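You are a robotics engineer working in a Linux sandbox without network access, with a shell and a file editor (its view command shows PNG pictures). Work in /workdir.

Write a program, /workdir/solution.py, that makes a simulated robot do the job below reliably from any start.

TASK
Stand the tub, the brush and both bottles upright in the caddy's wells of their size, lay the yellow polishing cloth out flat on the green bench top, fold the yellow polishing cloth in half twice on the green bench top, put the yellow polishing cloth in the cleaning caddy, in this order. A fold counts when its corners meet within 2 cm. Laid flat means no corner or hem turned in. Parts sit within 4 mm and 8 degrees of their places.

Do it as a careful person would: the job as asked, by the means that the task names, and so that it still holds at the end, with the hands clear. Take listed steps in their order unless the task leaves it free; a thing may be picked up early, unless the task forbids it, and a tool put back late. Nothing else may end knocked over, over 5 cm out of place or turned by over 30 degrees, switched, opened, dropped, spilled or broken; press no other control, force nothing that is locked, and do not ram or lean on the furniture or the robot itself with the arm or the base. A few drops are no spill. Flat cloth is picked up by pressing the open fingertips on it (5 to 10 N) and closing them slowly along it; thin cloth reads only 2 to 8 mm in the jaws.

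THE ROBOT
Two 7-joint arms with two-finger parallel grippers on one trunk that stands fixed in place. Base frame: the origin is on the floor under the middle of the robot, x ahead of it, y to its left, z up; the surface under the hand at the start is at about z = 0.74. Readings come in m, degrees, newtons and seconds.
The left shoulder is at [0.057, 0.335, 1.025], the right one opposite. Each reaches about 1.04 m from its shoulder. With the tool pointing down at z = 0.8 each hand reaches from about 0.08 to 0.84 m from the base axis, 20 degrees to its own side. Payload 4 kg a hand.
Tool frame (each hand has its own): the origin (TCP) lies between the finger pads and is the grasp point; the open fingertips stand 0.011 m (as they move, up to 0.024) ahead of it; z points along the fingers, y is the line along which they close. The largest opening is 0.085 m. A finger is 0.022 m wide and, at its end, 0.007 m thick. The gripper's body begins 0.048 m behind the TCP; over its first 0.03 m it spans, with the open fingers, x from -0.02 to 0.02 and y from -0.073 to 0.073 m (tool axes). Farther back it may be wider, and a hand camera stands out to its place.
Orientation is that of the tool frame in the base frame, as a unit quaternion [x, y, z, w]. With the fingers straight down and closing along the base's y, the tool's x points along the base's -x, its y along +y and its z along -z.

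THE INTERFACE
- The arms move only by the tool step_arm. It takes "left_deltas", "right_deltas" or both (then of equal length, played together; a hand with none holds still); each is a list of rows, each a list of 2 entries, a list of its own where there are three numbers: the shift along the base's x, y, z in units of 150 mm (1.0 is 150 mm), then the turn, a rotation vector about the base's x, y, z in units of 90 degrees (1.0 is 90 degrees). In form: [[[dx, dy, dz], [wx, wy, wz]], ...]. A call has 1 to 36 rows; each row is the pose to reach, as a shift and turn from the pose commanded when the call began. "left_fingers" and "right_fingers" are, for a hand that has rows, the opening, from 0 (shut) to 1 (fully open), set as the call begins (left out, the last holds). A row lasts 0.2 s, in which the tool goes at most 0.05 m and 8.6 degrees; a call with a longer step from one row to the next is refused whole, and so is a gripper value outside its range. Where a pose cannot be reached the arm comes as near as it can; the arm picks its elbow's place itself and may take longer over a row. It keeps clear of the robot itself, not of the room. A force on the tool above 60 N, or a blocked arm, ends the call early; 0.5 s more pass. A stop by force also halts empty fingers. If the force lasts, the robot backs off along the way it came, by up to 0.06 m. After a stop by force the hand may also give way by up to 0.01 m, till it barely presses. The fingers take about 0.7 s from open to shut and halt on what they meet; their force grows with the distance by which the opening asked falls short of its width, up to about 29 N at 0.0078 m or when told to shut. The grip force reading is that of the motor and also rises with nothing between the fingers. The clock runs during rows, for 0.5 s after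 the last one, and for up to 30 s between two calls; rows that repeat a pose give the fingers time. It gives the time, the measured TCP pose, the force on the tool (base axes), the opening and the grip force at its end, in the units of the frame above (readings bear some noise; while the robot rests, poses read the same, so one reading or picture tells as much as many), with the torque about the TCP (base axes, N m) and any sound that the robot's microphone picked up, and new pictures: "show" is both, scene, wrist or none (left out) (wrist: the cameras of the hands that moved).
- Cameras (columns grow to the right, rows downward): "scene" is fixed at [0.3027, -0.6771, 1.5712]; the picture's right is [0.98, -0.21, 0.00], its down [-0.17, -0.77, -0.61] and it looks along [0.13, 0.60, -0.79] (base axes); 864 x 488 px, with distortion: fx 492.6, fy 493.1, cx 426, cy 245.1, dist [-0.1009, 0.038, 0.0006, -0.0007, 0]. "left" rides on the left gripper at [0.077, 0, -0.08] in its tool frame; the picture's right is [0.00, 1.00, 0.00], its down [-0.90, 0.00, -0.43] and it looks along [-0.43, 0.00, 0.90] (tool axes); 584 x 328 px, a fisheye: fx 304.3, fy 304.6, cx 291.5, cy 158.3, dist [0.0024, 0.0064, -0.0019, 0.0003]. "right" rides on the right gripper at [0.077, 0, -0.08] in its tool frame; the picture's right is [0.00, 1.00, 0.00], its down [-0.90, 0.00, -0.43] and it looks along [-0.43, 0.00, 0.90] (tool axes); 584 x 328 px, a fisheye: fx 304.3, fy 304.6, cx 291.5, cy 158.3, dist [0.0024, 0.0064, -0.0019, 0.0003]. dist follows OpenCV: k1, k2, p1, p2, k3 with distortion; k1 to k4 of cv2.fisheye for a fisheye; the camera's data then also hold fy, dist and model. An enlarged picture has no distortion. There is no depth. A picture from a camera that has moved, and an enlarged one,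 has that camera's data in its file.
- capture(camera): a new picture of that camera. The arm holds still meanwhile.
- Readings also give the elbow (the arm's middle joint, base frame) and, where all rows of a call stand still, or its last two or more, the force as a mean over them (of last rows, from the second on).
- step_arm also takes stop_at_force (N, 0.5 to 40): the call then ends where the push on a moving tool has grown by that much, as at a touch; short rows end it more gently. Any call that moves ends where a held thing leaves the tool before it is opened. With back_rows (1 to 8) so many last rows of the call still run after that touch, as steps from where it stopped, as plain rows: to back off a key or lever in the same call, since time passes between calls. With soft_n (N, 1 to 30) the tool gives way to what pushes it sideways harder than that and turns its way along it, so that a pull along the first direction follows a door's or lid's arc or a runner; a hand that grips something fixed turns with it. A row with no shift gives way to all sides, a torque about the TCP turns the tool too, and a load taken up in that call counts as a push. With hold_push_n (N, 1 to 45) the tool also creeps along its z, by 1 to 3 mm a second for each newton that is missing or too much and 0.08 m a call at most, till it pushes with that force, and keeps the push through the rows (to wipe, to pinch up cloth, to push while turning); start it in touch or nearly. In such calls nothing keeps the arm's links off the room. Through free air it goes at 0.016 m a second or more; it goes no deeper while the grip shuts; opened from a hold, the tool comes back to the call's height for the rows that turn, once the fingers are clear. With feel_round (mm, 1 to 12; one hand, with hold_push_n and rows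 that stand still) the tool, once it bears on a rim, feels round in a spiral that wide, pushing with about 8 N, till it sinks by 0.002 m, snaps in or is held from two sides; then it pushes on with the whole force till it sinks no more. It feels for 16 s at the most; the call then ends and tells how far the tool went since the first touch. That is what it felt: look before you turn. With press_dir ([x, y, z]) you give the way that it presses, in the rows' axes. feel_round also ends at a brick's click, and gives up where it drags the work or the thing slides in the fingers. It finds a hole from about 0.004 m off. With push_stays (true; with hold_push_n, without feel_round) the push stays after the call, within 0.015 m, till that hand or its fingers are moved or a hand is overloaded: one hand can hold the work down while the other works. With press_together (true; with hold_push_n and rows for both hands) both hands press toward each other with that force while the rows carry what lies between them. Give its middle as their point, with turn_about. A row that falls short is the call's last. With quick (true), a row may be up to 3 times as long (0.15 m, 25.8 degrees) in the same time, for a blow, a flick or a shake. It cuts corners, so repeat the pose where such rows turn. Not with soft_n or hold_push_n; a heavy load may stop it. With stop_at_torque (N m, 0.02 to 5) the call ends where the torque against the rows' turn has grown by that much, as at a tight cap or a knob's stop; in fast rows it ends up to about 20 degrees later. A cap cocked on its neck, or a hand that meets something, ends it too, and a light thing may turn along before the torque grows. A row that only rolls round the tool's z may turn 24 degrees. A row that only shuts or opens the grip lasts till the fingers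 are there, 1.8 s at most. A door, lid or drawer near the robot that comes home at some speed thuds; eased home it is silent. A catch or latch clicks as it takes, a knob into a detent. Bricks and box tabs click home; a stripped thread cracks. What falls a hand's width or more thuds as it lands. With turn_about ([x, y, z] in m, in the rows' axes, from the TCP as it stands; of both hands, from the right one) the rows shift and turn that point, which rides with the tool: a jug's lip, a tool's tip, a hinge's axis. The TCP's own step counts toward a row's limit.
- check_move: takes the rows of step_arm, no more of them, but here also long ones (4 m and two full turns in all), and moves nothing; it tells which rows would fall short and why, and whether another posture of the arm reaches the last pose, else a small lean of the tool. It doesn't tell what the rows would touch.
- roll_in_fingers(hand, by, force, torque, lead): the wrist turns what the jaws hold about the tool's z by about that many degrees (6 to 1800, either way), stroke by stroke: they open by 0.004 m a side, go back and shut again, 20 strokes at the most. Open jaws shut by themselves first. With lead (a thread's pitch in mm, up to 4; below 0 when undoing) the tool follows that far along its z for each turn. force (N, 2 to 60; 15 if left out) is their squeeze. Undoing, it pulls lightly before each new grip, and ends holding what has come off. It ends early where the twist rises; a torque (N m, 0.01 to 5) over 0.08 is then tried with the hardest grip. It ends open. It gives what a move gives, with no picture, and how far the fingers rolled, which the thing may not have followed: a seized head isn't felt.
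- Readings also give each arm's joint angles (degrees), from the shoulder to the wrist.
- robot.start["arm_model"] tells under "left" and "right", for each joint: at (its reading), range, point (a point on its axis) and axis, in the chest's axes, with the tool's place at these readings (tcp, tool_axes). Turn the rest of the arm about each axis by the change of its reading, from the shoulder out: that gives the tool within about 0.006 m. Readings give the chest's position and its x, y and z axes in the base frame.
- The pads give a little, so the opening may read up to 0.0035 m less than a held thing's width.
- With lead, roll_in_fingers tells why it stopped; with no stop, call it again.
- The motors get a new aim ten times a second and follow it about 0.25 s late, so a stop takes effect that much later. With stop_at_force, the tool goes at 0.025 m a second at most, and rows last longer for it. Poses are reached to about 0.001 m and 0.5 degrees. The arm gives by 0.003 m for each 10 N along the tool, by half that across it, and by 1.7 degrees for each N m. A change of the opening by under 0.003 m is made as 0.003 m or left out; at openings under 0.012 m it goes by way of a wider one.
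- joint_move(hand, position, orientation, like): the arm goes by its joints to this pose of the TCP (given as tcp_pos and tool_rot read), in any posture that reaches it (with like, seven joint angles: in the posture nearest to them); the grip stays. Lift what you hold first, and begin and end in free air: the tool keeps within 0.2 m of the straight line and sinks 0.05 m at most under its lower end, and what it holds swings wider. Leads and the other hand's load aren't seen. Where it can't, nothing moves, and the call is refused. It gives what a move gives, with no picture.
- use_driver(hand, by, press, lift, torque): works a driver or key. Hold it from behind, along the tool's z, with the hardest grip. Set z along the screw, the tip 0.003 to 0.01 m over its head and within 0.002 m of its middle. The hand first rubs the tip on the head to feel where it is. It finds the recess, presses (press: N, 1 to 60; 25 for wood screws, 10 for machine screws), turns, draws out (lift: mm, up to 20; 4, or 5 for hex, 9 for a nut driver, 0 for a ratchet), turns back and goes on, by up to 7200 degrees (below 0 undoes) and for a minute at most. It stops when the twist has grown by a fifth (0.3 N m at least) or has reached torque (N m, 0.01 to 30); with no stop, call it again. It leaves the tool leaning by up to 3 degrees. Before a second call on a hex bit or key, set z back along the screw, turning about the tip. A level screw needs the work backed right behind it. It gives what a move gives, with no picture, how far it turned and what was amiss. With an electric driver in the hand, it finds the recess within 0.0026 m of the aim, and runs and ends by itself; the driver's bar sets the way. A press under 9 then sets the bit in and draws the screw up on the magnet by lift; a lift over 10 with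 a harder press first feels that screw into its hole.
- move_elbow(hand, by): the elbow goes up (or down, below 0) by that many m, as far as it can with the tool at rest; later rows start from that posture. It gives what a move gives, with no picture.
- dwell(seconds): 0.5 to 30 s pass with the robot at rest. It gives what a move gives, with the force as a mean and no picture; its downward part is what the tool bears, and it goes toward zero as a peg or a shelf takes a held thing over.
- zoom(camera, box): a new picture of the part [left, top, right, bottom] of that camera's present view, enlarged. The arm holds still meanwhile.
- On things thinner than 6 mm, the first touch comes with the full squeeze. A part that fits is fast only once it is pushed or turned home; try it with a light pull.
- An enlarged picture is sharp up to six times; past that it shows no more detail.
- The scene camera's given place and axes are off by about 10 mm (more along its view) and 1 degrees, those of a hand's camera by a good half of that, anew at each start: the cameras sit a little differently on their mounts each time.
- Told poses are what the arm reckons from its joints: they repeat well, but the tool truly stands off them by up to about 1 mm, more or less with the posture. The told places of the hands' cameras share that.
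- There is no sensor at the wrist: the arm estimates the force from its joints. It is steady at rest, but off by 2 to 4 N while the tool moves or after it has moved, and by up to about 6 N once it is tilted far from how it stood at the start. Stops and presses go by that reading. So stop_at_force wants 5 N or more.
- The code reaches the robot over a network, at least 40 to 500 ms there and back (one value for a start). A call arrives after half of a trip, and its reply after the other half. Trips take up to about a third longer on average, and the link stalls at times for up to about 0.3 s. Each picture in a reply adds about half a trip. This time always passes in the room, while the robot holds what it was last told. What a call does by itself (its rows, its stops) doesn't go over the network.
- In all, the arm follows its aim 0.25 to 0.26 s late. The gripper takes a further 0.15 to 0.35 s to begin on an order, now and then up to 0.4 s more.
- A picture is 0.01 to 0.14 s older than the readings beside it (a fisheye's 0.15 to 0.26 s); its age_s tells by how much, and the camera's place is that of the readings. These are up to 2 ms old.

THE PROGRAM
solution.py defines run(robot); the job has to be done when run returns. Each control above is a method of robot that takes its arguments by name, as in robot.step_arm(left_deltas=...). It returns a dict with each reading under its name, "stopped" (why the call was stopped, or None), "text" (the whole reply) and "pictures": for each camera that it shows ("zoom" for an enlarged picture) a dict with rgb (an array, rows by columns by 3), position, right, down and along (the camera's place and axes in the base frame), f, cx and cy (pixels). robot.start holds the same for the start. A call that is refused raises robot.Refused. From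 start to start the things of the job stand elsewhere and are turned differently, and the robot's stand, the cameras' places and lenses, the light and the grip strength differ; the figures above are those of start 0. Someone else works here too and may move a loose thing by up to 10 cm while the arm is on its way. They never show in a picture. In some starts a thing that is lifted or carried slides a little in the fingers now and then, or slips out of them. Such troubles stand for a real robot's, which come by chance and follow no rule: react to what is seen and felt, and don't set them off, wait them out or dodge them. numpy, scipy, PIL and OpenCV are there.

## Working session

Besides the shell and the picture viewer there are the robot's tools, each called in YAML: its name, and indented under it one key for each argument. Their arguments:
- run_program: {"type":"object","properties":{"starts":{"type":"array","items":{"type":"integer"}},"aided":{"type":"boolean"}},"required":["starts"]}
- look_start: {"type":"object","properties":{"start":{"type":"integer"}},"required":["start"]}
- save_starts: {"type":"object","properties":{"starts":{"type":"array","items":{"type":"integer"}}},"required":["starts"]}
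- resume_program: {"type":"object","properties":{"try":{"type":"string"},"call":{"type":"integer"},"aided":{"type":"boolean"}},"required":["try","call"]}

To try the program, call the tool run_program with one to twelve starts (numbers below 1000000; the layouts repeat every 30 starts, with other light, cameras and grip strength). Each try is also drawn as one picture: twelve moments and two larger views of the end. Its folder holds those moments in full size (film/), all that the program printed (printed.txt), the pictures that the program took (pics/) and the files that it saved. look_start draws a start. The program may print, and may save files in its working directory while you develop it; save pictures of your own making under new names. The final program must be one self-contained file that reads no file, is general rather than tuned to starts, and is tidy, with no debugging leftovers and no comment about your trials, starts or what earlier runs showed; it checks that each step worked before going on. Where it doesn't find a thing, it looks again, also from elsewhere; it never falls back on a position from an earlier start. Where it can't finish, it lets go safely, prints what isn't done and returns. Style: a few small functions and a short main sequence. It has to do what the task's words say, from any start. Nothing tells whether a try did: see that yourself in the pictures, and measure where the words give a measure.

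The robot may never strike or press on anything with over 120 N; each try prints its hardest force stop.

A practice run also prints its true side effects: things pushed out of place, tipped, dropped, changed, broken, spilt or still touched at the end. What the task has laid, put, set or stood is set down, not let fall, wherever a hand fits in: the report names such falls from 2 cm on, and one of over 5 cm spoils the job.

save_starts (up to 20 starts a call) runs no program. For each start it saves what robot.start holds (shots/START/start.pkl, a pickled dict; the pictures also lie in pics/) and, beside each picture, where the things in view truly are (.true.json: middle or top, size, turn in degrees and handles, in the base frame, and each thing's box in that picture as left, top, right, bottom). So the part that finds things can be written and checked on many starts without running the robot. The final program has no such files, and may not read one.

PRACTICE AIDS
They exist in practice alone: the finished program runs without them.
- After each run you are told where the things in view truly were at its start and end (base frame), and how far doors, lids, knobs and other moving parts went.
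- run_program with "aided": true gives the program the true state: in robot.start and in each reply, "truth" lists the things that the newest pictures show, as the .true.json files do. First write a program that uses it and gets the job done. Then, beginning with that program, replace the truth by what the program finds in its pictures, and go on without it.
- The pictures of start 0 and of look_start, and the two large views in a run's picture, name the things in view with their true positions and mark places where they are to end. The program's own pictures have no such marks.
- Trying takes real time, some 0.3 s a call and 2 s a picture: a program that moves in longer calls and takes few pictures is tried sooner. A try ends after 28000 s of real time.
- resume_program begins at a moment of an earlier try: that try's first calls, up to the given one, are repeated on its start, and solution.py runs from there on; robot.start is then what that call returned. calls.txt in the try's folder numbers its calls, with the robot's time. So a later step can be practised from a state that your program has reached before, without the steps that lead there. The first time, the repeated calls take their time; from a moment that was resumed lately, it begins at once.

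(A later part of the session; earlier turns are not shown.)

```bash
cd /workdir; cat src/d_items.py src/e_outline.py
```

```text
# ---------------------------------------------------------------- the caddy and its items

GRASP_Z = RIM + 0.007           # fingertips just over the caddy's top when the item is seated
HOVER = 0.115                   # lift that clears the tallest item


def search(rig, hand, around, find, what, distance=0.52, pitch=17.5, gap=OPEN):
    """What `find` makes of the first picture in which it finds anything, trying several viewpoints."""
    rig.park(OTHER[hand])
    for shift, heading in (((0, 0), 0), ((0.1, 0), 0), ((0, -0.1), -60), ((0, 0.1), 60), ((-0.08, 0), 0), ((0.15, 0), -90)):
        found = find(rig.look(hand, viewpoint(hand, np.add(around, shift), distance, heading, pitch), gap=gap, wait=3))
        if found is not None:
            return found
    raise Trouble(f"the {what} was not found")


def locate_caddy(rig):
    rig.caddy = search(rig, "left", rig.caddy.centre, lambda picture: find_caddy(picture, rig.caddy.turn), "caddy", gap=None)


def calibrate(rig, hand):
    """Find the hand camera's true place on its mount by seeing the empty wells from all sides."""
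    for _ in range(3):
        rig.caddy = search(rig, hand, rig.caddy.centre if rig.caddy else (0.5, 0.13), find_empty_caddy, "caddy")
        sightings = []
        for distance, heading, pitch in ((0.45, 0, 17.5), (0.26, 90, 0), (0.3, 0, 17.5), (0.26, -90, 0)):
            picture = rig.look(hand, viewpoint(hand, rig.caddy.place(0, -0.11), distance, heading, pitch))
            found = {item: find_well(picture, item.radius + PLAY, rig.caddy.well(item), 0.02) for item in ITEMS}
            sightings += [(picture.raw, item, picture.pixel(np.r_[xy, RIM])) for item, (xy, score) in found.items() if score > 0.75]
        mount, misfit = fit_mount(sightings) if len(sightings) >= 14 else (None, np.inf)
        print("RESULT mount", hand, len(sightings), mount is not None and mount * [1000, 1000, 1000, 57.3, 57.3, 57.3], misfit)  # DEV
        if misfit < 1.5:
            rig.mount[hand] = mount
            return
    raise Trouble(f"the {hand} camera could not be calibrated")


def locate_item(rig, item, heading):
    """The exact place where the item stands, from two pictures of it."""
    near = search(rig, "left", rig.caddy.centre - [0.16, 0], lambda picture: spot_item(picture, item), item.name, 0.42, -8)
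    pictures, planes = [], []
    for side in (-heading, heading):
        pictures.append(rig.look("left", reachable("left", pose(near + 0.045 * unit(side), GRASP_Z + HOVER, side), True)))
        near = spot_item(pictures[-1], item)
        if near is None:
            raise Trouble(f"the {item.name} was no longer there")
        normal = across(direction(near - pictures[-1].position[:2]))
        planes.append((normal, normal @ near))
    near = np.linalg.solve(*zip(*planes))
    for _ in range(2):
        near = np.linalg.solve(*zip(*(sight_item(picture, item, near) for picture in pictures)))
    print("RESULT", item.name, near, "overlap", np.array([overlap(picture, item, np.r_[near, FLOOR]) for picture in pictures]))  # DEV
    if min(overlap(picture, item, np.r_[near, FLOOR]) for picture in pictures) < 0.3:
        raise Trouble(f"the {item.name} was not seen standing")
    return near


def holds(rig, item):
    return abs(rig.gap("left") - 2 * item.radius) < 0.005


def grasp_item(rig, item, q):
    """Take the item that stands at that pose and lift it. Returns its foot's place relative to the fingertips."""
    rig.move({"left": [q + HOVER * UP, q + 0.07 * UP]}, gap=2 * item.radius + 0.016)
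    if rig.move({"left": q}, step=0.015, stop_at_force=12):
        raise Trouble(f"the way down to the {item.name} was blocked")
    rig.move({"left": q})
    rig.shift(["left"], gap=2 * item.radius - 0.008)
    if not holds(rig, item):
        raise Trouble(f"the {item.name} was missed")
    held = rig.pose["left"].copy()
    rig.shift(["left"], [0, 0, HOVER], step=0.025)
    return np.r_[np.dot(q[:2] - held[:2], unit(held[3])) * unit(held[3]), FLOOR - held[2]]


def sight_well(rig, item, foot):
    """Hover with the item by its well. Returns the pose that seats it, allowing for a slide in the fingers."""
    q = rig.pose["left"].copy()
    for _ in range(3):
        q[:2] = rig.caddy.well(item) - foot[:2] - 0.015 * unit(q[3])
        picture = rig.look("left", q, step=0.03)
        well, score = find_well(picture, item.radius + PLAY, rig.caddy.well(item), 0.018)
        slide = measure_slide(picture, item, rig.pose["left"][:3] + foot)
        print("RESULT   well", well - rig.caddy.well(item), score, "slide", slide)  # DEV
        if score > 0.8:
            return np.r_[well - foot[:2], FLOOR - foot[2] + slide, q[3:]]
        locate_caddy(rig)
    raise Trouble(f"the well for the {item.name} was not found")


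def release_item(rig, item):
    rig.shift(["left"], gap=2 * item.radius + 0.012, wait=1)
    rig.rise(["left"], GRASP_Z + HOVER)


def insert_item(rig, item, foot):
    """Lower the held item into its well, and let go once it is down on the well's floor."""
    for attempt in range(3):
        seated = sight_well(rig, item, foot)
        rig.move({"left": [seated + 0.09 * UP, seated + 0.04 * UP]}, step=0.025)
        rig.move({"left": seated - 0.008 * UP}, step=0.005, stop_at_force=6)
        if attempt and rig.pose["left"][2] > seated[2] + 0.013:
            rig.shift(["left"], hold_push_n=10, feel_round=4, wait=2)
            rig.move({"left": np.r_[rig.pose["left"][:2], seated[2] - 0.008, seated[3:]]}, step=0.004, stop_at_force=8)
        print("RESULT   seated", (rig.pose["left"] - seated)[:3] * 1000, rig.gap("left"))  # DEV
        if rig.pose["left"][2] < seated[2] + 0.013:
            return release_item(rig, item)
        rig.rise(["left"], seated[2] + HOVER)
    raise Trouble(f"the {item.name} did not go into its well")


def stow_item(rig, item, heading):
    """Move the item to its well; where that fails, stand it back where it was."""
    q = reachable("left", pose(locate_item(rig, item, heading), GRASP_Z, heading), True)
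    try:
        insert_item(rig, item, grasp_item(rig, item, q))
    except Trouble:
        if holds(rig, item):
            rig.rise(["left"])
            rig.move({"left": [pose(q[:2], 0.93, *q[3:]), q + 0.06 * UP]})
            rig.move({"left": q - 0.012 * UP}, step=0.005, stop_at_force=6)
        release_item(rig, item)
        raise


def stow_items(rig):
    """Stow the items, with the jaws aslant to their row, until all are seen to stand in their wells."""
    missing = ITEMS
    for heading in (-45, -45, 45, -45):
        for item in missing:
            try:
                stow_item(rig, item, heading)
            except Trouble as trouble:
                print("Trying again:", trouble)
        locate_caddy(rig)
        picture = rig.look("left", viewpoint("left", rig.caddy.place(0, -0.11), 0.34, 90, -15), gap=OPEN)
        missing = [item for item in ITEMS if not stands_in_well(picture, item, rig.caddy)]
        if not missing:
            return
    raise Trouble("not in its well: " + ", ".join(item.name for item in missing))


# ---------------------------------------------------------------- the cloth's outline

class Corner(NamedTuple):
    place: np.ndarray
    inward: np.ndarray          # along the bisector
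    flaw: float                 # by how much the outline there differs from a neat corner
    index: int                  # in the outline


class Quad(NamedTuple):
    corners: np.ndarray         # anticlockwise
    flaws: np.ndarray           # the outline's largest departure from it, round each corner

    @property
    def sides(self):
        return norm(self.corners - np.roll(self.corners, 1, axis=0))

    def facing(self, degrees):
        """The corners, beginning with the two of the side that faces that way."""
        first = np.argmax((self.corners + np.roll(self.corners, -1, axis=0)) @ unit(degrees))
        return np.roll(self.corners, -first, axis=0)


def cloth_mask(picture, scale=1):
    rgb = cv2.resize(picture.rgb, None, fx=scale, fy=scale, interpolation=cv2.INTER_CUBIC)
    yellow = np.uint8(rgb[..., 2] + 8 < 0.54 * (rgb[..., 1] + 8))
    sheen = cv2.dilate(yellow, np.ones((4 * scale + 1,) * 2)) & (rgb[..., 0] > 1.15 * rgb[..., 1])
    return largest_blob(yellow | sheen)


def trace_cloth(picture, z):
    """The cloth's outline, anticlockwise in steps of 1 mm, and whether all of it is in view; or None."""
    mask = np.uint8(cloth_mask(picture, 3))
    if mask.sum() < 9000:
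        return None
    pixels = (cv2.findContours(mask, cv2.RETR_EXTERNAL, cv2.CHAIN_APPROX_NONE)[0][0][:, 0] - 1) / 3
    open_view = cv2.erode(picture.clear, np.ones((5, 5)), borderValue=0)
    points = gaussian_filter1d(picture.on_level(pixels, z), 2, axis=0, mode="wrap")
    length = np.cumsum(norm(points - np.roll(points, 1, axis=0)))
    outline = np.transpose([np.interp(np.arange(0, length[-1], 0.001), length, p, period=length[-1]) for p in points.T])
    return outline, open_view[tuple(np.int32(pixels).T[::-1])].min() > 0


def find_corners(outline, leg=20):
    """Places where two straight edges of the outline meet at about a right angle, the neatest first."""
    steps = np.arange(-leg, leg + 1)
    pieces = (outline @ [1, 1j])[(np.arange(len(outline))[:, None] + steps) % len(outline)]
    fits = []
    for angle in (80, 90, 100, 110):
        model = 0.001 * np.abs(steps) * np.exp(-0.5j * np.radians(angle) * np.sign(steps))
        turn = np.exp(1j * np.angle(pieces @ np.conj(model - model.mean())))
        tip = pieces.mean(axis=1) - turn * model.mean()
        flaw = np.abs(pieces - tip[:, None] - turn[:, None] * model).max(axis=1) + 2e-5 * abs(angle - 90)
        fits.append([flaw, tip.real, tip.imag, turn.real, turn.imag])
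    fits = np.array(fits)
    fits = fits[fits[:, 0].argmin(axis=0), :, np.arange(len(outline))]
    best = np.nonzero(fits[:, 0] == minimum_filter1d(fits[:, 0], 2 * leg, mode="wrap"))[0]
    return [Corner(fits[k, 1:3], fits[k, 3:], fits[k, 0], k) for k in best[np.argsort(fits[best, 0])] if fits[k, 0] < 0.008]


def fit_quad(outline):
    """The four straight sides that fit the outline best."""
    box = cv2.boxPoints(cv2.minAreaRect(np.float32(outline * 1000))) / 1000
    ends = np.sort([np.argmin(norm(outline - corner)) for corner in box])
    normals, offsets = [], []
    for first, count in zip(ends, np.diff(ends, append=ends[0] + len(outline))):
        side = np.roll(outline, -first, axis=0)[count // 8:max(count * 7 // 8, 2)]
        normals.append(np.linalg.svd(side - side.mean(axis=0), full_matrices=False)[2][1])
        offsets.append(normals[-1] @ side.mean(axis=0))
    corners = np.array([np.linalg.lstsq([normals[k - 1], normals[k]], [offsets[k - 1], offsets[k]], rcond=None)[0] for k in range(4)])
    astray = np.abs(outline @ np.transpose(normals) - offsets).min(axis=1)
    distances = norm(outline[:, None] - corners)
    flaws = [astray[distances.argmin(axis=1) == k].max(initial=distances[:, k].min()) for k in range(4)]
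    return Quad(corners, np.array(flaws))
```

```bash
cd /workdir; cat src/f_cloth.py src/z_main.py; cat dev/dbg.py dev/t_fl.py; head -c 1500 dev/known.py | cut -c1-300; tail -20 dev/known.py | cut -c1-250
```

```text
# ---------------------------------------------------------------- handling cloth

def free_spot(picture, near):
    """Middle of the free stretch of bench, right of the caddy, that the cloth is worked on."""
    points = grid(np.array([0.5, -0.1]), 0.6, 0.005)
    other = picture.clear * (1 - picture.mask("bench")) * (1 - cv2.dilate(np.uint8(cloth_mask(picture)), np.ones((13, 13))))
    other = cv2.morphologyEx(picture.sample(np.float32(other), points, BENCH), cv2.MORPH_OPEN, np.ones((3, 3)))
    free = (cv2.dilate(other, np.ones((81, 83))) < 0.5) & (points[..., 0] > 0.488) & (points[..., 1] < -0.06)
    return points[peak(points @ [-3, 1] - 9 * ~free)] if free.any() else near


def survey(rig, closest, z):
    """With the hands clear, the outline of the whole cloth from right above it. Also finds the free spot anew."""
    around, distance = rig.spot, 0.58
    rig.rise()
    for look in range(4):
        hand = HANDS[int(around[1] < 0.05)]
        rig.park(OTHER[hand])
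        rig.swing(hand, viewpoint(hand, around, distance))
        outline, whole = search(rig, hand, around, lambda picture: trace_cloth(picture, z), "cloth", distance)
        if look == 0:
            rig.spot = free_spot(rig.picture, rig.spot)
        centre = (outline.min(axis=0) + outline.max(axis=0)) / 2
        if whole and norm(centre - around) < 0.08 and distance <= closest:
            break
        around, distance = centre, closest if whole else 0.6
        closest = max(closest, distance) if look else closest
    return outline


def pinch(rig, grips, gap, push, thickness=0.0045, hold=0.0):
    """Press the open fingertips on the cloth, shut them along it and lift the pleats a little."""
    open_rise = 0.013 * (gap / OPEN) ** 2.6
    down = {hand: q + (thickness - open_rise + 0.011 * abs(np.sin(np.radians(q[4])))) * UP for hand, q in grips.items()}
    rig.move({hand: [q + 0.16 * UP, q + 0.02 * UP, q] for hand, q in down.items()}, gap=gap, step=0.045)
    if any(norm(rig.pose[hand][:2] - q[:2]) > 0.006 for hand, q in down.items()):
        raise Trouble("a hand did not reach the cloth")
    rig.shift(grips, hold_push_n=push, press_dir=[0, 0, -1], wait=3 + int(thickness / 0.01) * 3)
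    rig.shift(grips, hold_push_n=push, press_dir=[0, 0, -1], gap=hold)
    rig.shift(grips, [0, 0, 0.012], gap=None if hold else 0)
    print("RESULT   pinched", [rig.gap(hand) for hand in grips])  # DEV
    if min(rig.gap(hand) for hand in grips) < 0.0012:
        raise Trouble("a pinch took no cloth")


def grip(hand, xy, heading, period=None):
    """A pose on the bench with both fingertips level; with a period, at the equivalent heading that is easiest."""
    return reachable(hand, pose(xy, BENCH, nearest(heading, easy_heading(hand, xy), period) if period else heading), True)


def middle(rig):
    return (rig.pose["left"][:2] + rig.pose["right"][:2]) / 2


def carry(rig, way, line=None, slack=0.002, pitch=0, **options):
    """Take the point between the hands through (x, y, z, lean along x, lean along y).

    On the way to the second point the hands wheel round it, till the left lies toward the azimuth `line`.
    """
    arm = rig.pose["left"][:2] - middle(rig)
    turn = 0 if line is None else nearest(line - azimuth(arm), 0, 360)
    way = [np.r_[point, np.zeros(5 - len(point)), turn * (k > 0)] for k, point in enumerate(way)]
    way[1:2] = np.linspace(way[0], way[1], int(abs(turn) // 12) + 2)[1:]
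    rig.move({hand: [leaned(pose(p[:2] + side * (norm(arm) - slack / 2) * unit(azimuth(arm) + p[5]), p[2],
                                 rig.pose[hand][3] + p[5], -side * pitch), p[3:5]) for p in way]
              for hand, side in zip(HANDS, (1, -1))}, **options)


def drag(rig, end, toward, hang, travel, leans, height, **options):
    """Lay hanging cloth down by drawing it over the surface, while the fingers trail by the first and last lean."""
    profile = ((0, hang + 0.05), (0, hang + 0.012), (0.3, hang - 0.012), (0.5, 0.8 * hang),
               (0.8, hang / 4 + height / 2), (0.94, height + 0.008), (1, height))
    carry(rig, [(*(end - toward * travel * (1 - part)), BENCH + z, *(-toward * np.interp(part, [0.3, 0.9], leans)))
                for part, z in profile], slack=0, **options)


def slide(rig, by, z):
    """Move both hands, as upright as they can be, to this height and along the bench."""
    rig.move({hand: reachable(hand, pose(rig.pose[hand][:2] + by, z, rig.pose[hand][3]), True) for hand in HANDS}, step=0.01)


def trail(rig, hand):
    """Let the cloth hang from this hand alone, and lay it lengthwise across the free spot."""
    rig.shift([OTHER[hand]], gap=0.04)
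    rig.park(OTHER[hand])
    start, end = rig.spot - [0.18, 0], rig.spot + [0.17, 0]
    heading = nearest(90, easy_heading(hand, end))
    rig.move({hand: [pose(rig.pose[hand][:2], 1.1, rig.pose[hand][3]), pose(start, 1.25, heading),
                     pose(start, 1.19, heading), pose(end, BENCH + 0.02, heading)]})
    rig.shift([hand], gap=0.04)


def let_go(rig):
    """After a mishap, lay down any cloth that is still held, and open the hands."""
    for hand in HANDS[::-1]:
        if 0.0005 < rig.gap(hand) < 0.015 and rig.pose[hand][2] > BENCH + 0.045:
            with suppress(Trouble):
                trail(rig, hand)
    rig.shift(HANDS, gap=0.04)


# ---------------------------------------------------------------- spreading

def hand_points(q):
    return tcp(q) + rotation(q).apply([(0, 0.055, -0.07), (0, 0, -0.07), (0, -0.055, -0.07), (0.077, 0, -0.09)])


def feasible(rig, grips):
    """Whether the arms reach these grips, with the hands clear of each other and of the caddy."""
    points = [hand_points(q) for q in grips.values()]
    return (all(norm(a[:, None] - b).min() > 0.058 for a, b in combinations(points, 2))
            and np.vstack(points)[:, 1].max() < rig.spot[1] + 0.2
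            and all(abs(q[4]) < 35 and abs(q[3] - easy_heading(hand, q[:2])) < 155 and in_reach(hand, q) for hand, q in grips.items()))


def corner_grips(hand, corner, toward):
    """Pinches whose pleats run along an edge of the corner, and their costs; best is the edge that points that way."""
    for k, side in enumerate(np.array([45, -45]) * np.sign(across(corner.inward) @ toward)):
        hem, edge = azimuth(corner.inward) + side, azimuth(corner.inward) - side
        for flip in (0, 180):
            q = grip(hand, corner.place + 0.009 * unit(hem) + 0.013 * unit(edge), hem + flip + 180 * (hand == "right"), 360)
            yield 4e-4 * k + 1e-6 * flip + 5e-5 * abs(q[4]), q


def corner_pairs(outline):
    """Ways to lift the cloth by two corners: their cost, the grips and, if they end one hem, the way into the cloth."""
    mostly_open = cv2.contourArea(np.float32(outline)) > 0.55 * SIDE ** 2
    for pair in combinations(find_corners(outline), 2):
        a, b = sorted(pair, key=lambda corner: -corner.place @ unit(65))
        along, length = direction(a.place - b.place), norm(a.place - b.place)
        cost = a.flaw + b.flaw + 0.002 * (along[1] < 0.4) + 0.01 * (length > SIDE + 0.015)
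        path = abs(nearest(a.index - b.index, 0, len(outline))) * 0.001
        if mostly_open and SIDE - 0.04 < length < path < min(1.08 * length, SIDE + 0.02):
            inward = across(along) * np.sign(across(along) @ (a.inward + b.inward))
            yield cost - 0.004 + 0.2 * max(SIDE - 0.012 - length, 0), {
                "left": grip("left", a.place - 0.014 * along + 0.013 * inward, azimuth(along) - 180, 360),
                "right": grip("right", b.place + 0.014 * along + 0.013 * inward, azimuth(along), 360)}, inward
            continue
        for (left_cost, left), (right_cost, right) in product(corner_grips("left", a, -along), corner_grips("right", b, along)):
            yield cost + left_cost + right_cost, {"left": left, "right": right}, None


def stretch(rig):
    """Draw the hands apart till the cloth is taut, and bring them side by side. Returns by how much the span is short."""
    arm = rig.pose["left"][:2] - middle(rig)
    spare = np.r_[direction(arm) * max(0.4 * SIDE - norm(arm), 0), 0, 0, 0, 0]
    rig.move({"left": rig.pose["left"] + spare, "right": rig.pose["right"] - spare}, step=0.005, stop_at_force=6)
    half = norm(rig.pose["left"][:2] - middle(rig)) - 0.004
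    print("RESULT   span %.3f" % (2 * half), [rig.gap(hand) for hand in HANDS])  # DEV
    if half < 0.1 or arm[1] < 0.4 * norm(arm):
        carry(rig, [(*middle(rig), 1.1), (*rig.spot, 1.1)], 90)
    else:
        rig.move({hand: pose(rig.spot + [0, side * half], 1.1, nearest(90, rig.pose[hand][3] + 90 - azimuth(arm)))
                  for hand, side in zip(HANDS, (1, -1))})
    return SIDE - 0.03 - 2 * half


def lay_out(rig, centre, way, hang):
    """Lay the hanging cloth down round a place, drawing it away from the robot (way 1) or toward it (-1)."""
    toward = np.array([way, 0])
    end = centre + toward * (SIDE / 2 - 0.012)
    drag(rig, end, toward, hang, abs(end[0] - np.clip(end[0] - 0.4 * way, 0.22, 0.74)), (30 * (way < 0), 0), 0.022)
    slide(rig, -0.004 * toward, BENCH + 0.0055)
    rig.shift(HANDS, gap=0.04)
    slide(rig, 0.045 * toward, BENCH + 0.0055)


def fetch(rig, outline):
    """Take the cloth with one hand, well clear of the caddy's items, and trail it across the free spot."""
    locate_caddy(rig)
    inside = outline + 0.02 * (outline.mean(axis=0) - outline) / norm(outline.mean(axis=0) - outline)[:, None]
    room = np.min([norm(inside - rig.caddy.well(item)) for item in ITEMS], axis=0)
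    xy = inside[np.argmax(np.minimum(room, 0.12) - 0.1 * norm(inside - rig.spot) + 0.01 * np.random.rand(len(inside)))]
    hand = HANDS[int(xy[1] < 0)]
    rig.park(OTHER[hand])
    pinch(rig, {hand: grip(hand, xy, rig.caddy.turn + 90, 180)}, 0.04, 7, RIM - BENCH + 0.006)
    trail(rig, hand)


def spread(rig, outline):
    """Lift the cloth by the best two corners and lay it out again."""
    rig.spreads += 1
    options = [option for option in corner_pairs(outline) if feasible(rig, option[1])]
    if not options:
        return fetch(rig, outline)
    _, grips, inward = min(options, key=lambda option: option[0] + 0.0005 * max(rig.spreads - 2, 0) * np.random.rand())
    print("RESULT   grips", rig.spot, np.round(grips["left"], 3).tolist(), np.round(grips["right"], 3).tolist(), inward)  # DEV
    pinch(rig, grips, 0.04, 7)
    carry(rig, [(*middle(rig), 0.9), (*rig.spot, 1.1)], None if inward is None else 90)
    if inward is None:
        lay_out(rig, rig.spot - [0, min(stretch(rig) / 2, 0.045)], 1, 0.25)
    else:
        lay_out(rig, rig.spot, -np.sign(inward[0]), 0.28)


def smooth(rig, outline):
    """Stroke each corner outward with shut fingers, while the other hand holds the cloth down."""
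    corners = fit_quad(outline).facing(90)
    for ends in (corners[::2], corners[1::2]):
        def at(hand, inside, z):
            tip, opposite = ends if hand == "left" else ends[::-1]
            q = grip(hand, tip + inside * direction(opposite - tip), azimuth(opposite - tip) + 90, 180)
            return q + (z + 0.011 * abs(np.sin(np.radians(q[4])))) * UP

        rig.move({hand: [at(hand, 0.06, 0.17), at(hand, 0.06, 0.02)] for hand in HANDS}, gap=0)
        rig.move({"left": [at("left", 0.06, 0.0035), at("left", 0.008, 0.0035), at("left", 0.008, 0.0015), at("left", 0.008, 0.0015)],
                  "right": [at("right", 0.06, 0.0015), at("right", 0.06, 0.0015), at("right", 0.06, 0.0035), at("right", 0, 0.0035)]}, step=0.008)
        rig.rise(z=BENCH + 0.17)


# ---------------------------------------------------------------- folding and stowing

FIRST_SPINE, SECOND_SPINE = 70, 135     # the ways that the folds come to face


def drape(rig, end, facing, hang, travel, leans, height):
    """Lift the pinched line till the halves hang together, lay them down with the fold facing that way, and let go."""
    toward, top = unit(facing), BENCH + hang + 0.05
    line = nearest(facing + 90, 90)
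    carry(rig, [(*middle(rig), top), (*(end - toward * travel), top, *(-toward * leans[0]))], line, step=0.025)
    print("RESULT   hanging", [rig.gap(hand) for hand in HANDS]); rig.look("right")  # DEV
    drag(rig, end, toward, hang, travel, leans, height, step=0.02)
    rig.shift(HANDS, gap=0.025)
    rig.move({hand: np.r_[q[:3] - rotation(q).apply([0, 0, 0.07]), q[3:]] for hand, q in rig.pose.items()}, step=0.02)


def fold_once(rig, outline):
    left, right = fit_quad(outline).facing(90).reshape(2, 2, 2).mean(axis=1)
    along = direction(right - left)
    pinch(rig, {"left": grip("left", left + 0.0155 * along, azimuth(along)),
                "right": grip("right", right - 0.0155 * along, azimuth(along))}, 0.04, 7)
    drape(rig, rig.spot + [0.015, 0.095], FIRST_SPINE, 0.14, 0.26, (20, 0), 0.014)


def fold_again(rig, outline):
    spine, hems = fit_quad(outline).facing(FIRST_SPINE).reshape(2, 2, 2)
    along = across(direction(spine[0] - spine[1]))
    left = spine.mean(axis=0)
    right = left - along * (along @ (left - hems.mean(axis=0)))
    pinch(rig, {"left": grip("left", left - 0.0175 * along, azimuth(along)),
                "right": grip("right", right + 0.0165 * along, azimuth(along) - 180)}, 0.08, 8, 0.005)
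    drape(rig, rig.spot, SECOND_SPINE, 0.12, 0.21, (40, 45), 0.02)


def stow(rig, outline):
    """Take the folded cloth along its last fold and lay it in the caddy's compartment."""
    locate_caddy(rig)
    right, left = fit_quad(outline).facing(SECOND_SPINE)[1::-1]
    along = direction(left - right)
    inward = -0.035 * across(along)
    pinch(rig, {"left": grip("left", left - 0.0195 * along + inward, azimuth(along)),
                "right": grip("right", right + 0.0195 * along + inward, azimuth(along) - 180)}, OPEN, 10, 0.009)
    toward = -unit(rig.caddy.turn)
    end = rig.caddy.place(-0.02, 0.042)
    carry(rig, [(*middle(rig), 0.97), (*(end - 0.145 * toward), 0.97, *(-30 * toward))], rig.caddy.turn + 90, step=0.03)
    print("RESULT   hanging", [rig.gap(hand) for hand in HANDS]); rig.look("right")  # DEV
    drag(rig, end, toward, 0.088, 0.145, (30, 0), 0.014, pitch=8, step=0.015)
    rig.shift(HANDS, gap=0.03, wait=2)
    rig.shift(HANDS, [*(0.05 * toward), -0.003], step=0.01)


# ---------------------------------------------------------------- the cloth from heap to caddy

def lies_as(outline, short, long, flaw):
    """Whether the outline is a neat rectangle of that size: layers that do not meet make it larger or ragged."""
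    quad = fit_quad(outline)
    return np.abs(np.sort(quad.sides) - [short, short, long, long] - 0.002).max() < 0.012 and quad.flaws.max() < flaw


def in_compartment(rig, outline):
    locate_caddy(rig)
    local = (outline - rig.caddy.place(0, 0.034)) @ np.transpose([unit(rig.caddy.turn), unit(rig.caddy.turn + 90)])
    print("RESULT   in caddy", np.int32(local.min(axis=0) * 1000), np.int32(local.max(axis=0) * 1000))  # DEV
    return np.abs(local).max() < 0.115


def stow_cloth(rig):
    """Look at the cloth after each step; go on if the step worked, and else go back as far as need be."""
    steps = [(spread, None), (smooth, (SIDE, SIDE, 0.026)), (fold_once, (SIDE, SIDE, 0.009)),
             (fold_again, (SIDE / 2, SIDE, 0.01)), (stow, (SIDE / 2, SIDE / 2, 0.01))]
    last, repeats = 0, 0
    for _ in range(40):
        outline = survey(rig, 0.58 if last < 3 else 0.36, BENCH + (0.003, 0.003, 0.003, 0.006, 0.01)[last])
        quad = fit_quad(outline); print("RESULT after", steps[last][0].__name__, rig.robot.n, np.int32(quad.sides * 1000), np.int32(quad.flaws * 1000), rig.robot.cloth())  # DEV
        if last == 4 and lies_as(outline, SIDE / 2, SIDE / 2, 0.014) and in_compartment(rig, outline):
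            return
        stage = max(k for k, (_, shape) in enumerate(steps[:last + 2])
                    if not shape or lies_as(outline, *shape) and (k != last or repeats < 1))
        last, repeats = stage, (repeats + 1) * (stage == last)
        try:
            steps[stage][0](rig, outline)
        except Trouble as trouble:
            print("Trying again:", trouble)
            let_go(rig)
    raise Trouble("the cloth's steps kept failing")


# ---------------------------------------------------------------- the job

def run(robot):
    rig = Rig(robot)
    to_do = ["standing the items in their wells", "laying out, folding and stowing the cloth"]
    try:
        for hand in HANDS:
            rig.park(hand)
        for hand in HANDS[::-1]:
            calibrate(rig, hand)
        stow_items(rig)
        to_do.pop(0)
        stow_cloth(rig)
        print("The items stand in their wells and the folded cloth lies in the caddy.")
    except (Trouble, robot.Refused) as trouble:
        print(f"Not done: {'; '.join(to_do)} ({trouble}).")
    with suppress(Trouble, robot.Refused):
        let_go(rig)
        rig.rise()
# ---- development only
import pickle, time, builtins
np.set_printoptions(precision=4, suppress=True, linewidth=200)
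_log = open('log.txt', 'a'); _t0 = time.time()
def print(*a): builtins.print(*a, file=_log, flush=True)
class Spy:
    def __init__(s, robot): s.r = robot; s.start = robot.start; s.Refused = robot.Refused; s.n = 0; s.calls = 0; s.truth = None
    def cloth(s):
        th = [t for t in s.truth or [] if 'own_corners' in t]
        if not th: return ''
        C = np.array(th[0]['own_corners']); d = lambda a, b: int(1000 * norm(C[a] - C[b]))
        return f"TRUE open {th[0]['lies_open']} top {th[0]['top_z']} edges {[d(k, k - 1) for k in range(4)]} diag {[d(0, 2), d(1, 3)]} z {np.int32(C[:, 2] * 1000 - 740.5).tolist()}"
    def __getattr__(s, name):
        import sys
        def call(**kw):
            f = sys._getframe(1); chain = []
            while f and f.f_code.co_name != 'run': chain.append(f.f_code.co_name); f = f.f_back
            chain = [c for c in chain if c not in ('move', 'shift', 'look', '<lambda>', '<genexpr>', '<listcomp>', '<dictcomp>')][:2] or ['run']
            try: r = getattr(s.r, name)(**kw)
            except s.Refused as e: print('REFUSED', name, chain, e); raise
            s.calls += 1
            if name in ('capture', 'zoom'):
                p = next(iter(r['pictures'].values())); s.n += 1; s.truth = r.get('truth'); rig = sys._getframe(1).f_locals.get('self'); h = kw['camera']
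                pickle.dump({'pic': p, 'truth': s.truth, 'mount': rig.mount[h] if rig else None, 'gap': rig.gap(h) if rig else None}, open('%03d_%s.pkl' % (s.n, chain[0]), 'wb'))
                th = [t for t in s.truth or [] if 'own_corners' in t]
                print(f'#{s.calls} pic', s.n, h, chain, *([th[0]['own_corners'], th[0]['top_z'], th[0]['lies_open']] if th else []))
            else:
                hands = [h for h in HANDS if h + '_deltas' in kw or kw.get('hand') == h]
                extra = [l for l in r['text'].split('\n') if not l.startswith(('left_', 'right_', 'chest', 't:', 'left joints', 'right joints', 'stops so far'))]
                print(f"#{s.calls} {time.time()-_t0:.0f}s t={r['t']}", chain, name[0], *[f"| {h[0]} {np.round(r[h+'_tcp_pos'],4)} F{r[h+'_wrist_force']} g{r[h+'_finger_gap']*1000:.1f}/{r[h+'_gripper_force']:.0f} q{np.round(r[h+'_joint angles']).astype(int).tolist()}".replace(', ', ',') for h in hands])
                if extra: print('   TEXT', extra)
            return r
        return call
_run = run
def run(robot):
    try: _run(Spy(robot))
    except Exception:
        import traceback; print(traceback.format_exc()); print('RESULT CRASH')
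import re,glob,sys,numpy as np
for d in sorted(glob.glob(f'/workdir/runs/{sys.argv[1]}_start*'),key=lambda d:int(d.split('start')[1])):
    T=open(d+'/log.txt').read(); var=re.findall(r'RESULT variant (.*)',T); print('==',d.split('start')[1],var, [l[:90] for l in T.split('\n') if l.startswith('Trying') or 'Trouble' in l[:12] or 'Error' in l])
    a=None
    for m in re.finditer(r'PHASE (\w+) (\w+) (\d+) (\[\[.*?\]\]) (\[.*?\]) (\[.*?\]) (.*)',T):
        C=np.array(eval(m[4])); H=np.array(eval(m[7])); g=np.array(eval(m[5]))*1000; f=eval(m[6])
        if m[1]!='f2': continue
        if m[2]=='before':
            a=(C[0]+C[3]-C[1]-C[2]); a[2]=0; a/=np.linalg.norm(a); v=np.array([-a[1],a[0],0]); o=(C[0]+C[3])/2
            ax=re.findall(r'RESULT   axis (\[.*?\])',T)
            if ax and eval(ax[0])[0]<0: a=-a; o=(C[1]+C[2])/2
        if len(sys.argv)>2 and not re.search(sys.argv[2],m[2]): continue
        if m[2] in('thang',): a,v,o=np.array([0,0,-1.]),(H[0]-H[1])/np.linalg.norm(H[0]-H[1]),H.mean(0)
        if m[2]=='tlaid': v=(H[0]-H[1]); v[2]=0; v/=np.linalg.norm(v); a=np.array([v[1],-v[0],0]); o=H.mean(0)
        D=C[[0,3,2,1]]-o; mx=1000*max(np.linalg.norm(p-q) for p in C for q in C)
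        print('  ',m[2].ljust(7),'a',np.int32(np.round(1000*D@a)),'v',np.int32(np.round(1000*D@v)),'z',np.int32(np.round(1000*(C[[0,3,2,1],2]-.74))),'max %d'%mx,*([f'hand {1000*(H.mean(0)-o)@a:.0f} g{g[0]:.1f}/{f[0]:.0f} {g[1]:.1f}/{f[1]:.0f}'] if m[2] in('pinched','back','tpinched','thang') else []))
STARTS = {(0.4885, 0.2384): 25, (0.5086, 0.308): 1, (0.4749, 0.2645): 2, (0.5408, 0.3935): 3, (0.5095, 0.188): 4, (0.4678, 0.2766): 5, (0.5045, 0.3726): 6, (0.4728, 0.4057): 7, (0.4598, 0.2894): 8, (0.4597, 0.2902): 9, (0.4221, 0.4834): 10, (0.435, 0.3249): 11, (0.4354, 0.3257): 12, (0.5681, 0.422):
def which(robot): return min(STARTS.items(), key=lambda kv: np.linalg.norm(np.subtract(kv[0], robot.start['left_tcp_pos'][:2])))[1]

MOUNTS = {(3, 'left'): [-0.00132, -0.00166, 0.00594, -0.01065, -0.00013, 0.00286], (3, 'right'): [0.00117, 0.00304, -0.00934, -0.01012, -0.00581, -0.00426], (5, 'left'): [0.0001, 0.00043, -0.00813, -0.00673, 0.00466, -0.00225], (5, 'right'): [9e-05, -0.00227, -0.00014, 0.00367, 0.00601, -0.00142], (
STARTS = {(0.4885, 0.2384): 25, (0.5086, 0.308): 1, (0.4749, 0.2645): 2, (0.5408, 0.3935): 3, (0.5095, 0.188): 4, (0.4678, 0.2766): 5, (0.5045, 0.3726): 6, (0.4728, 0.4057): 7, (0.4598, 0.2894): 8, (0.4597, 0.2902): 9, (0.4221, 0.4834): 10, (0.435, 0
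def which(robot): return min(STARTS.items(), key=lambda kv: np.linalg.norm(np.subtract(kv[0], robot.start['left_tcp_pos'][:2])))[1]

MOUNTS = {(3, 'left'): [-0.00132, -0.00166, 0.00594, -0.01065, -0.00013, 0.00286], (3, 'right'): [0.00117, 0.00304, -0.00934, -0.01012, -0.00581, -0.00426], (5, 'left'): [0.0001, 0.00043, -0.00813, -0.00673, 0.00466, -0.00225], (5, 'right'): [9e-05, 
MOUNTS.update({(1, 'left'): [0.00187, 0.00278, 0.00356, -0.00836, 0.00725, 0.00245], (1, 'right'): [0.00045, 0.00143, -0.0032, -0.00066, -0.0019, -0.00341], (10, 'left'): [0.00112, 0.00051, 0.00998, -0.00426, -0.00593, -0.00778], (10, 'right'): [-0.0
def quick_start(robot):
    rig = Rig(robot); st = which(robot)
    for hand in HANDS: rig.mount[hand] = np.array(MOUNTS.get((st, hand), np.zeros(6))); rig.swing(hand, PARK[hand])
    c = [t for t in robot.start['truth'] if t['name'] == 'cleaning caddy' and 'centre' in t]
    rig.caddy = Caddy(np.array(c[0]['centre'][:2]) if c else np.array([.5, .15]), 0.)
    return rig, st
def corners_now(rig): return np.array([t for t in rig.robot.truth if 'own_corners' in t][0]['own_corners'])
```

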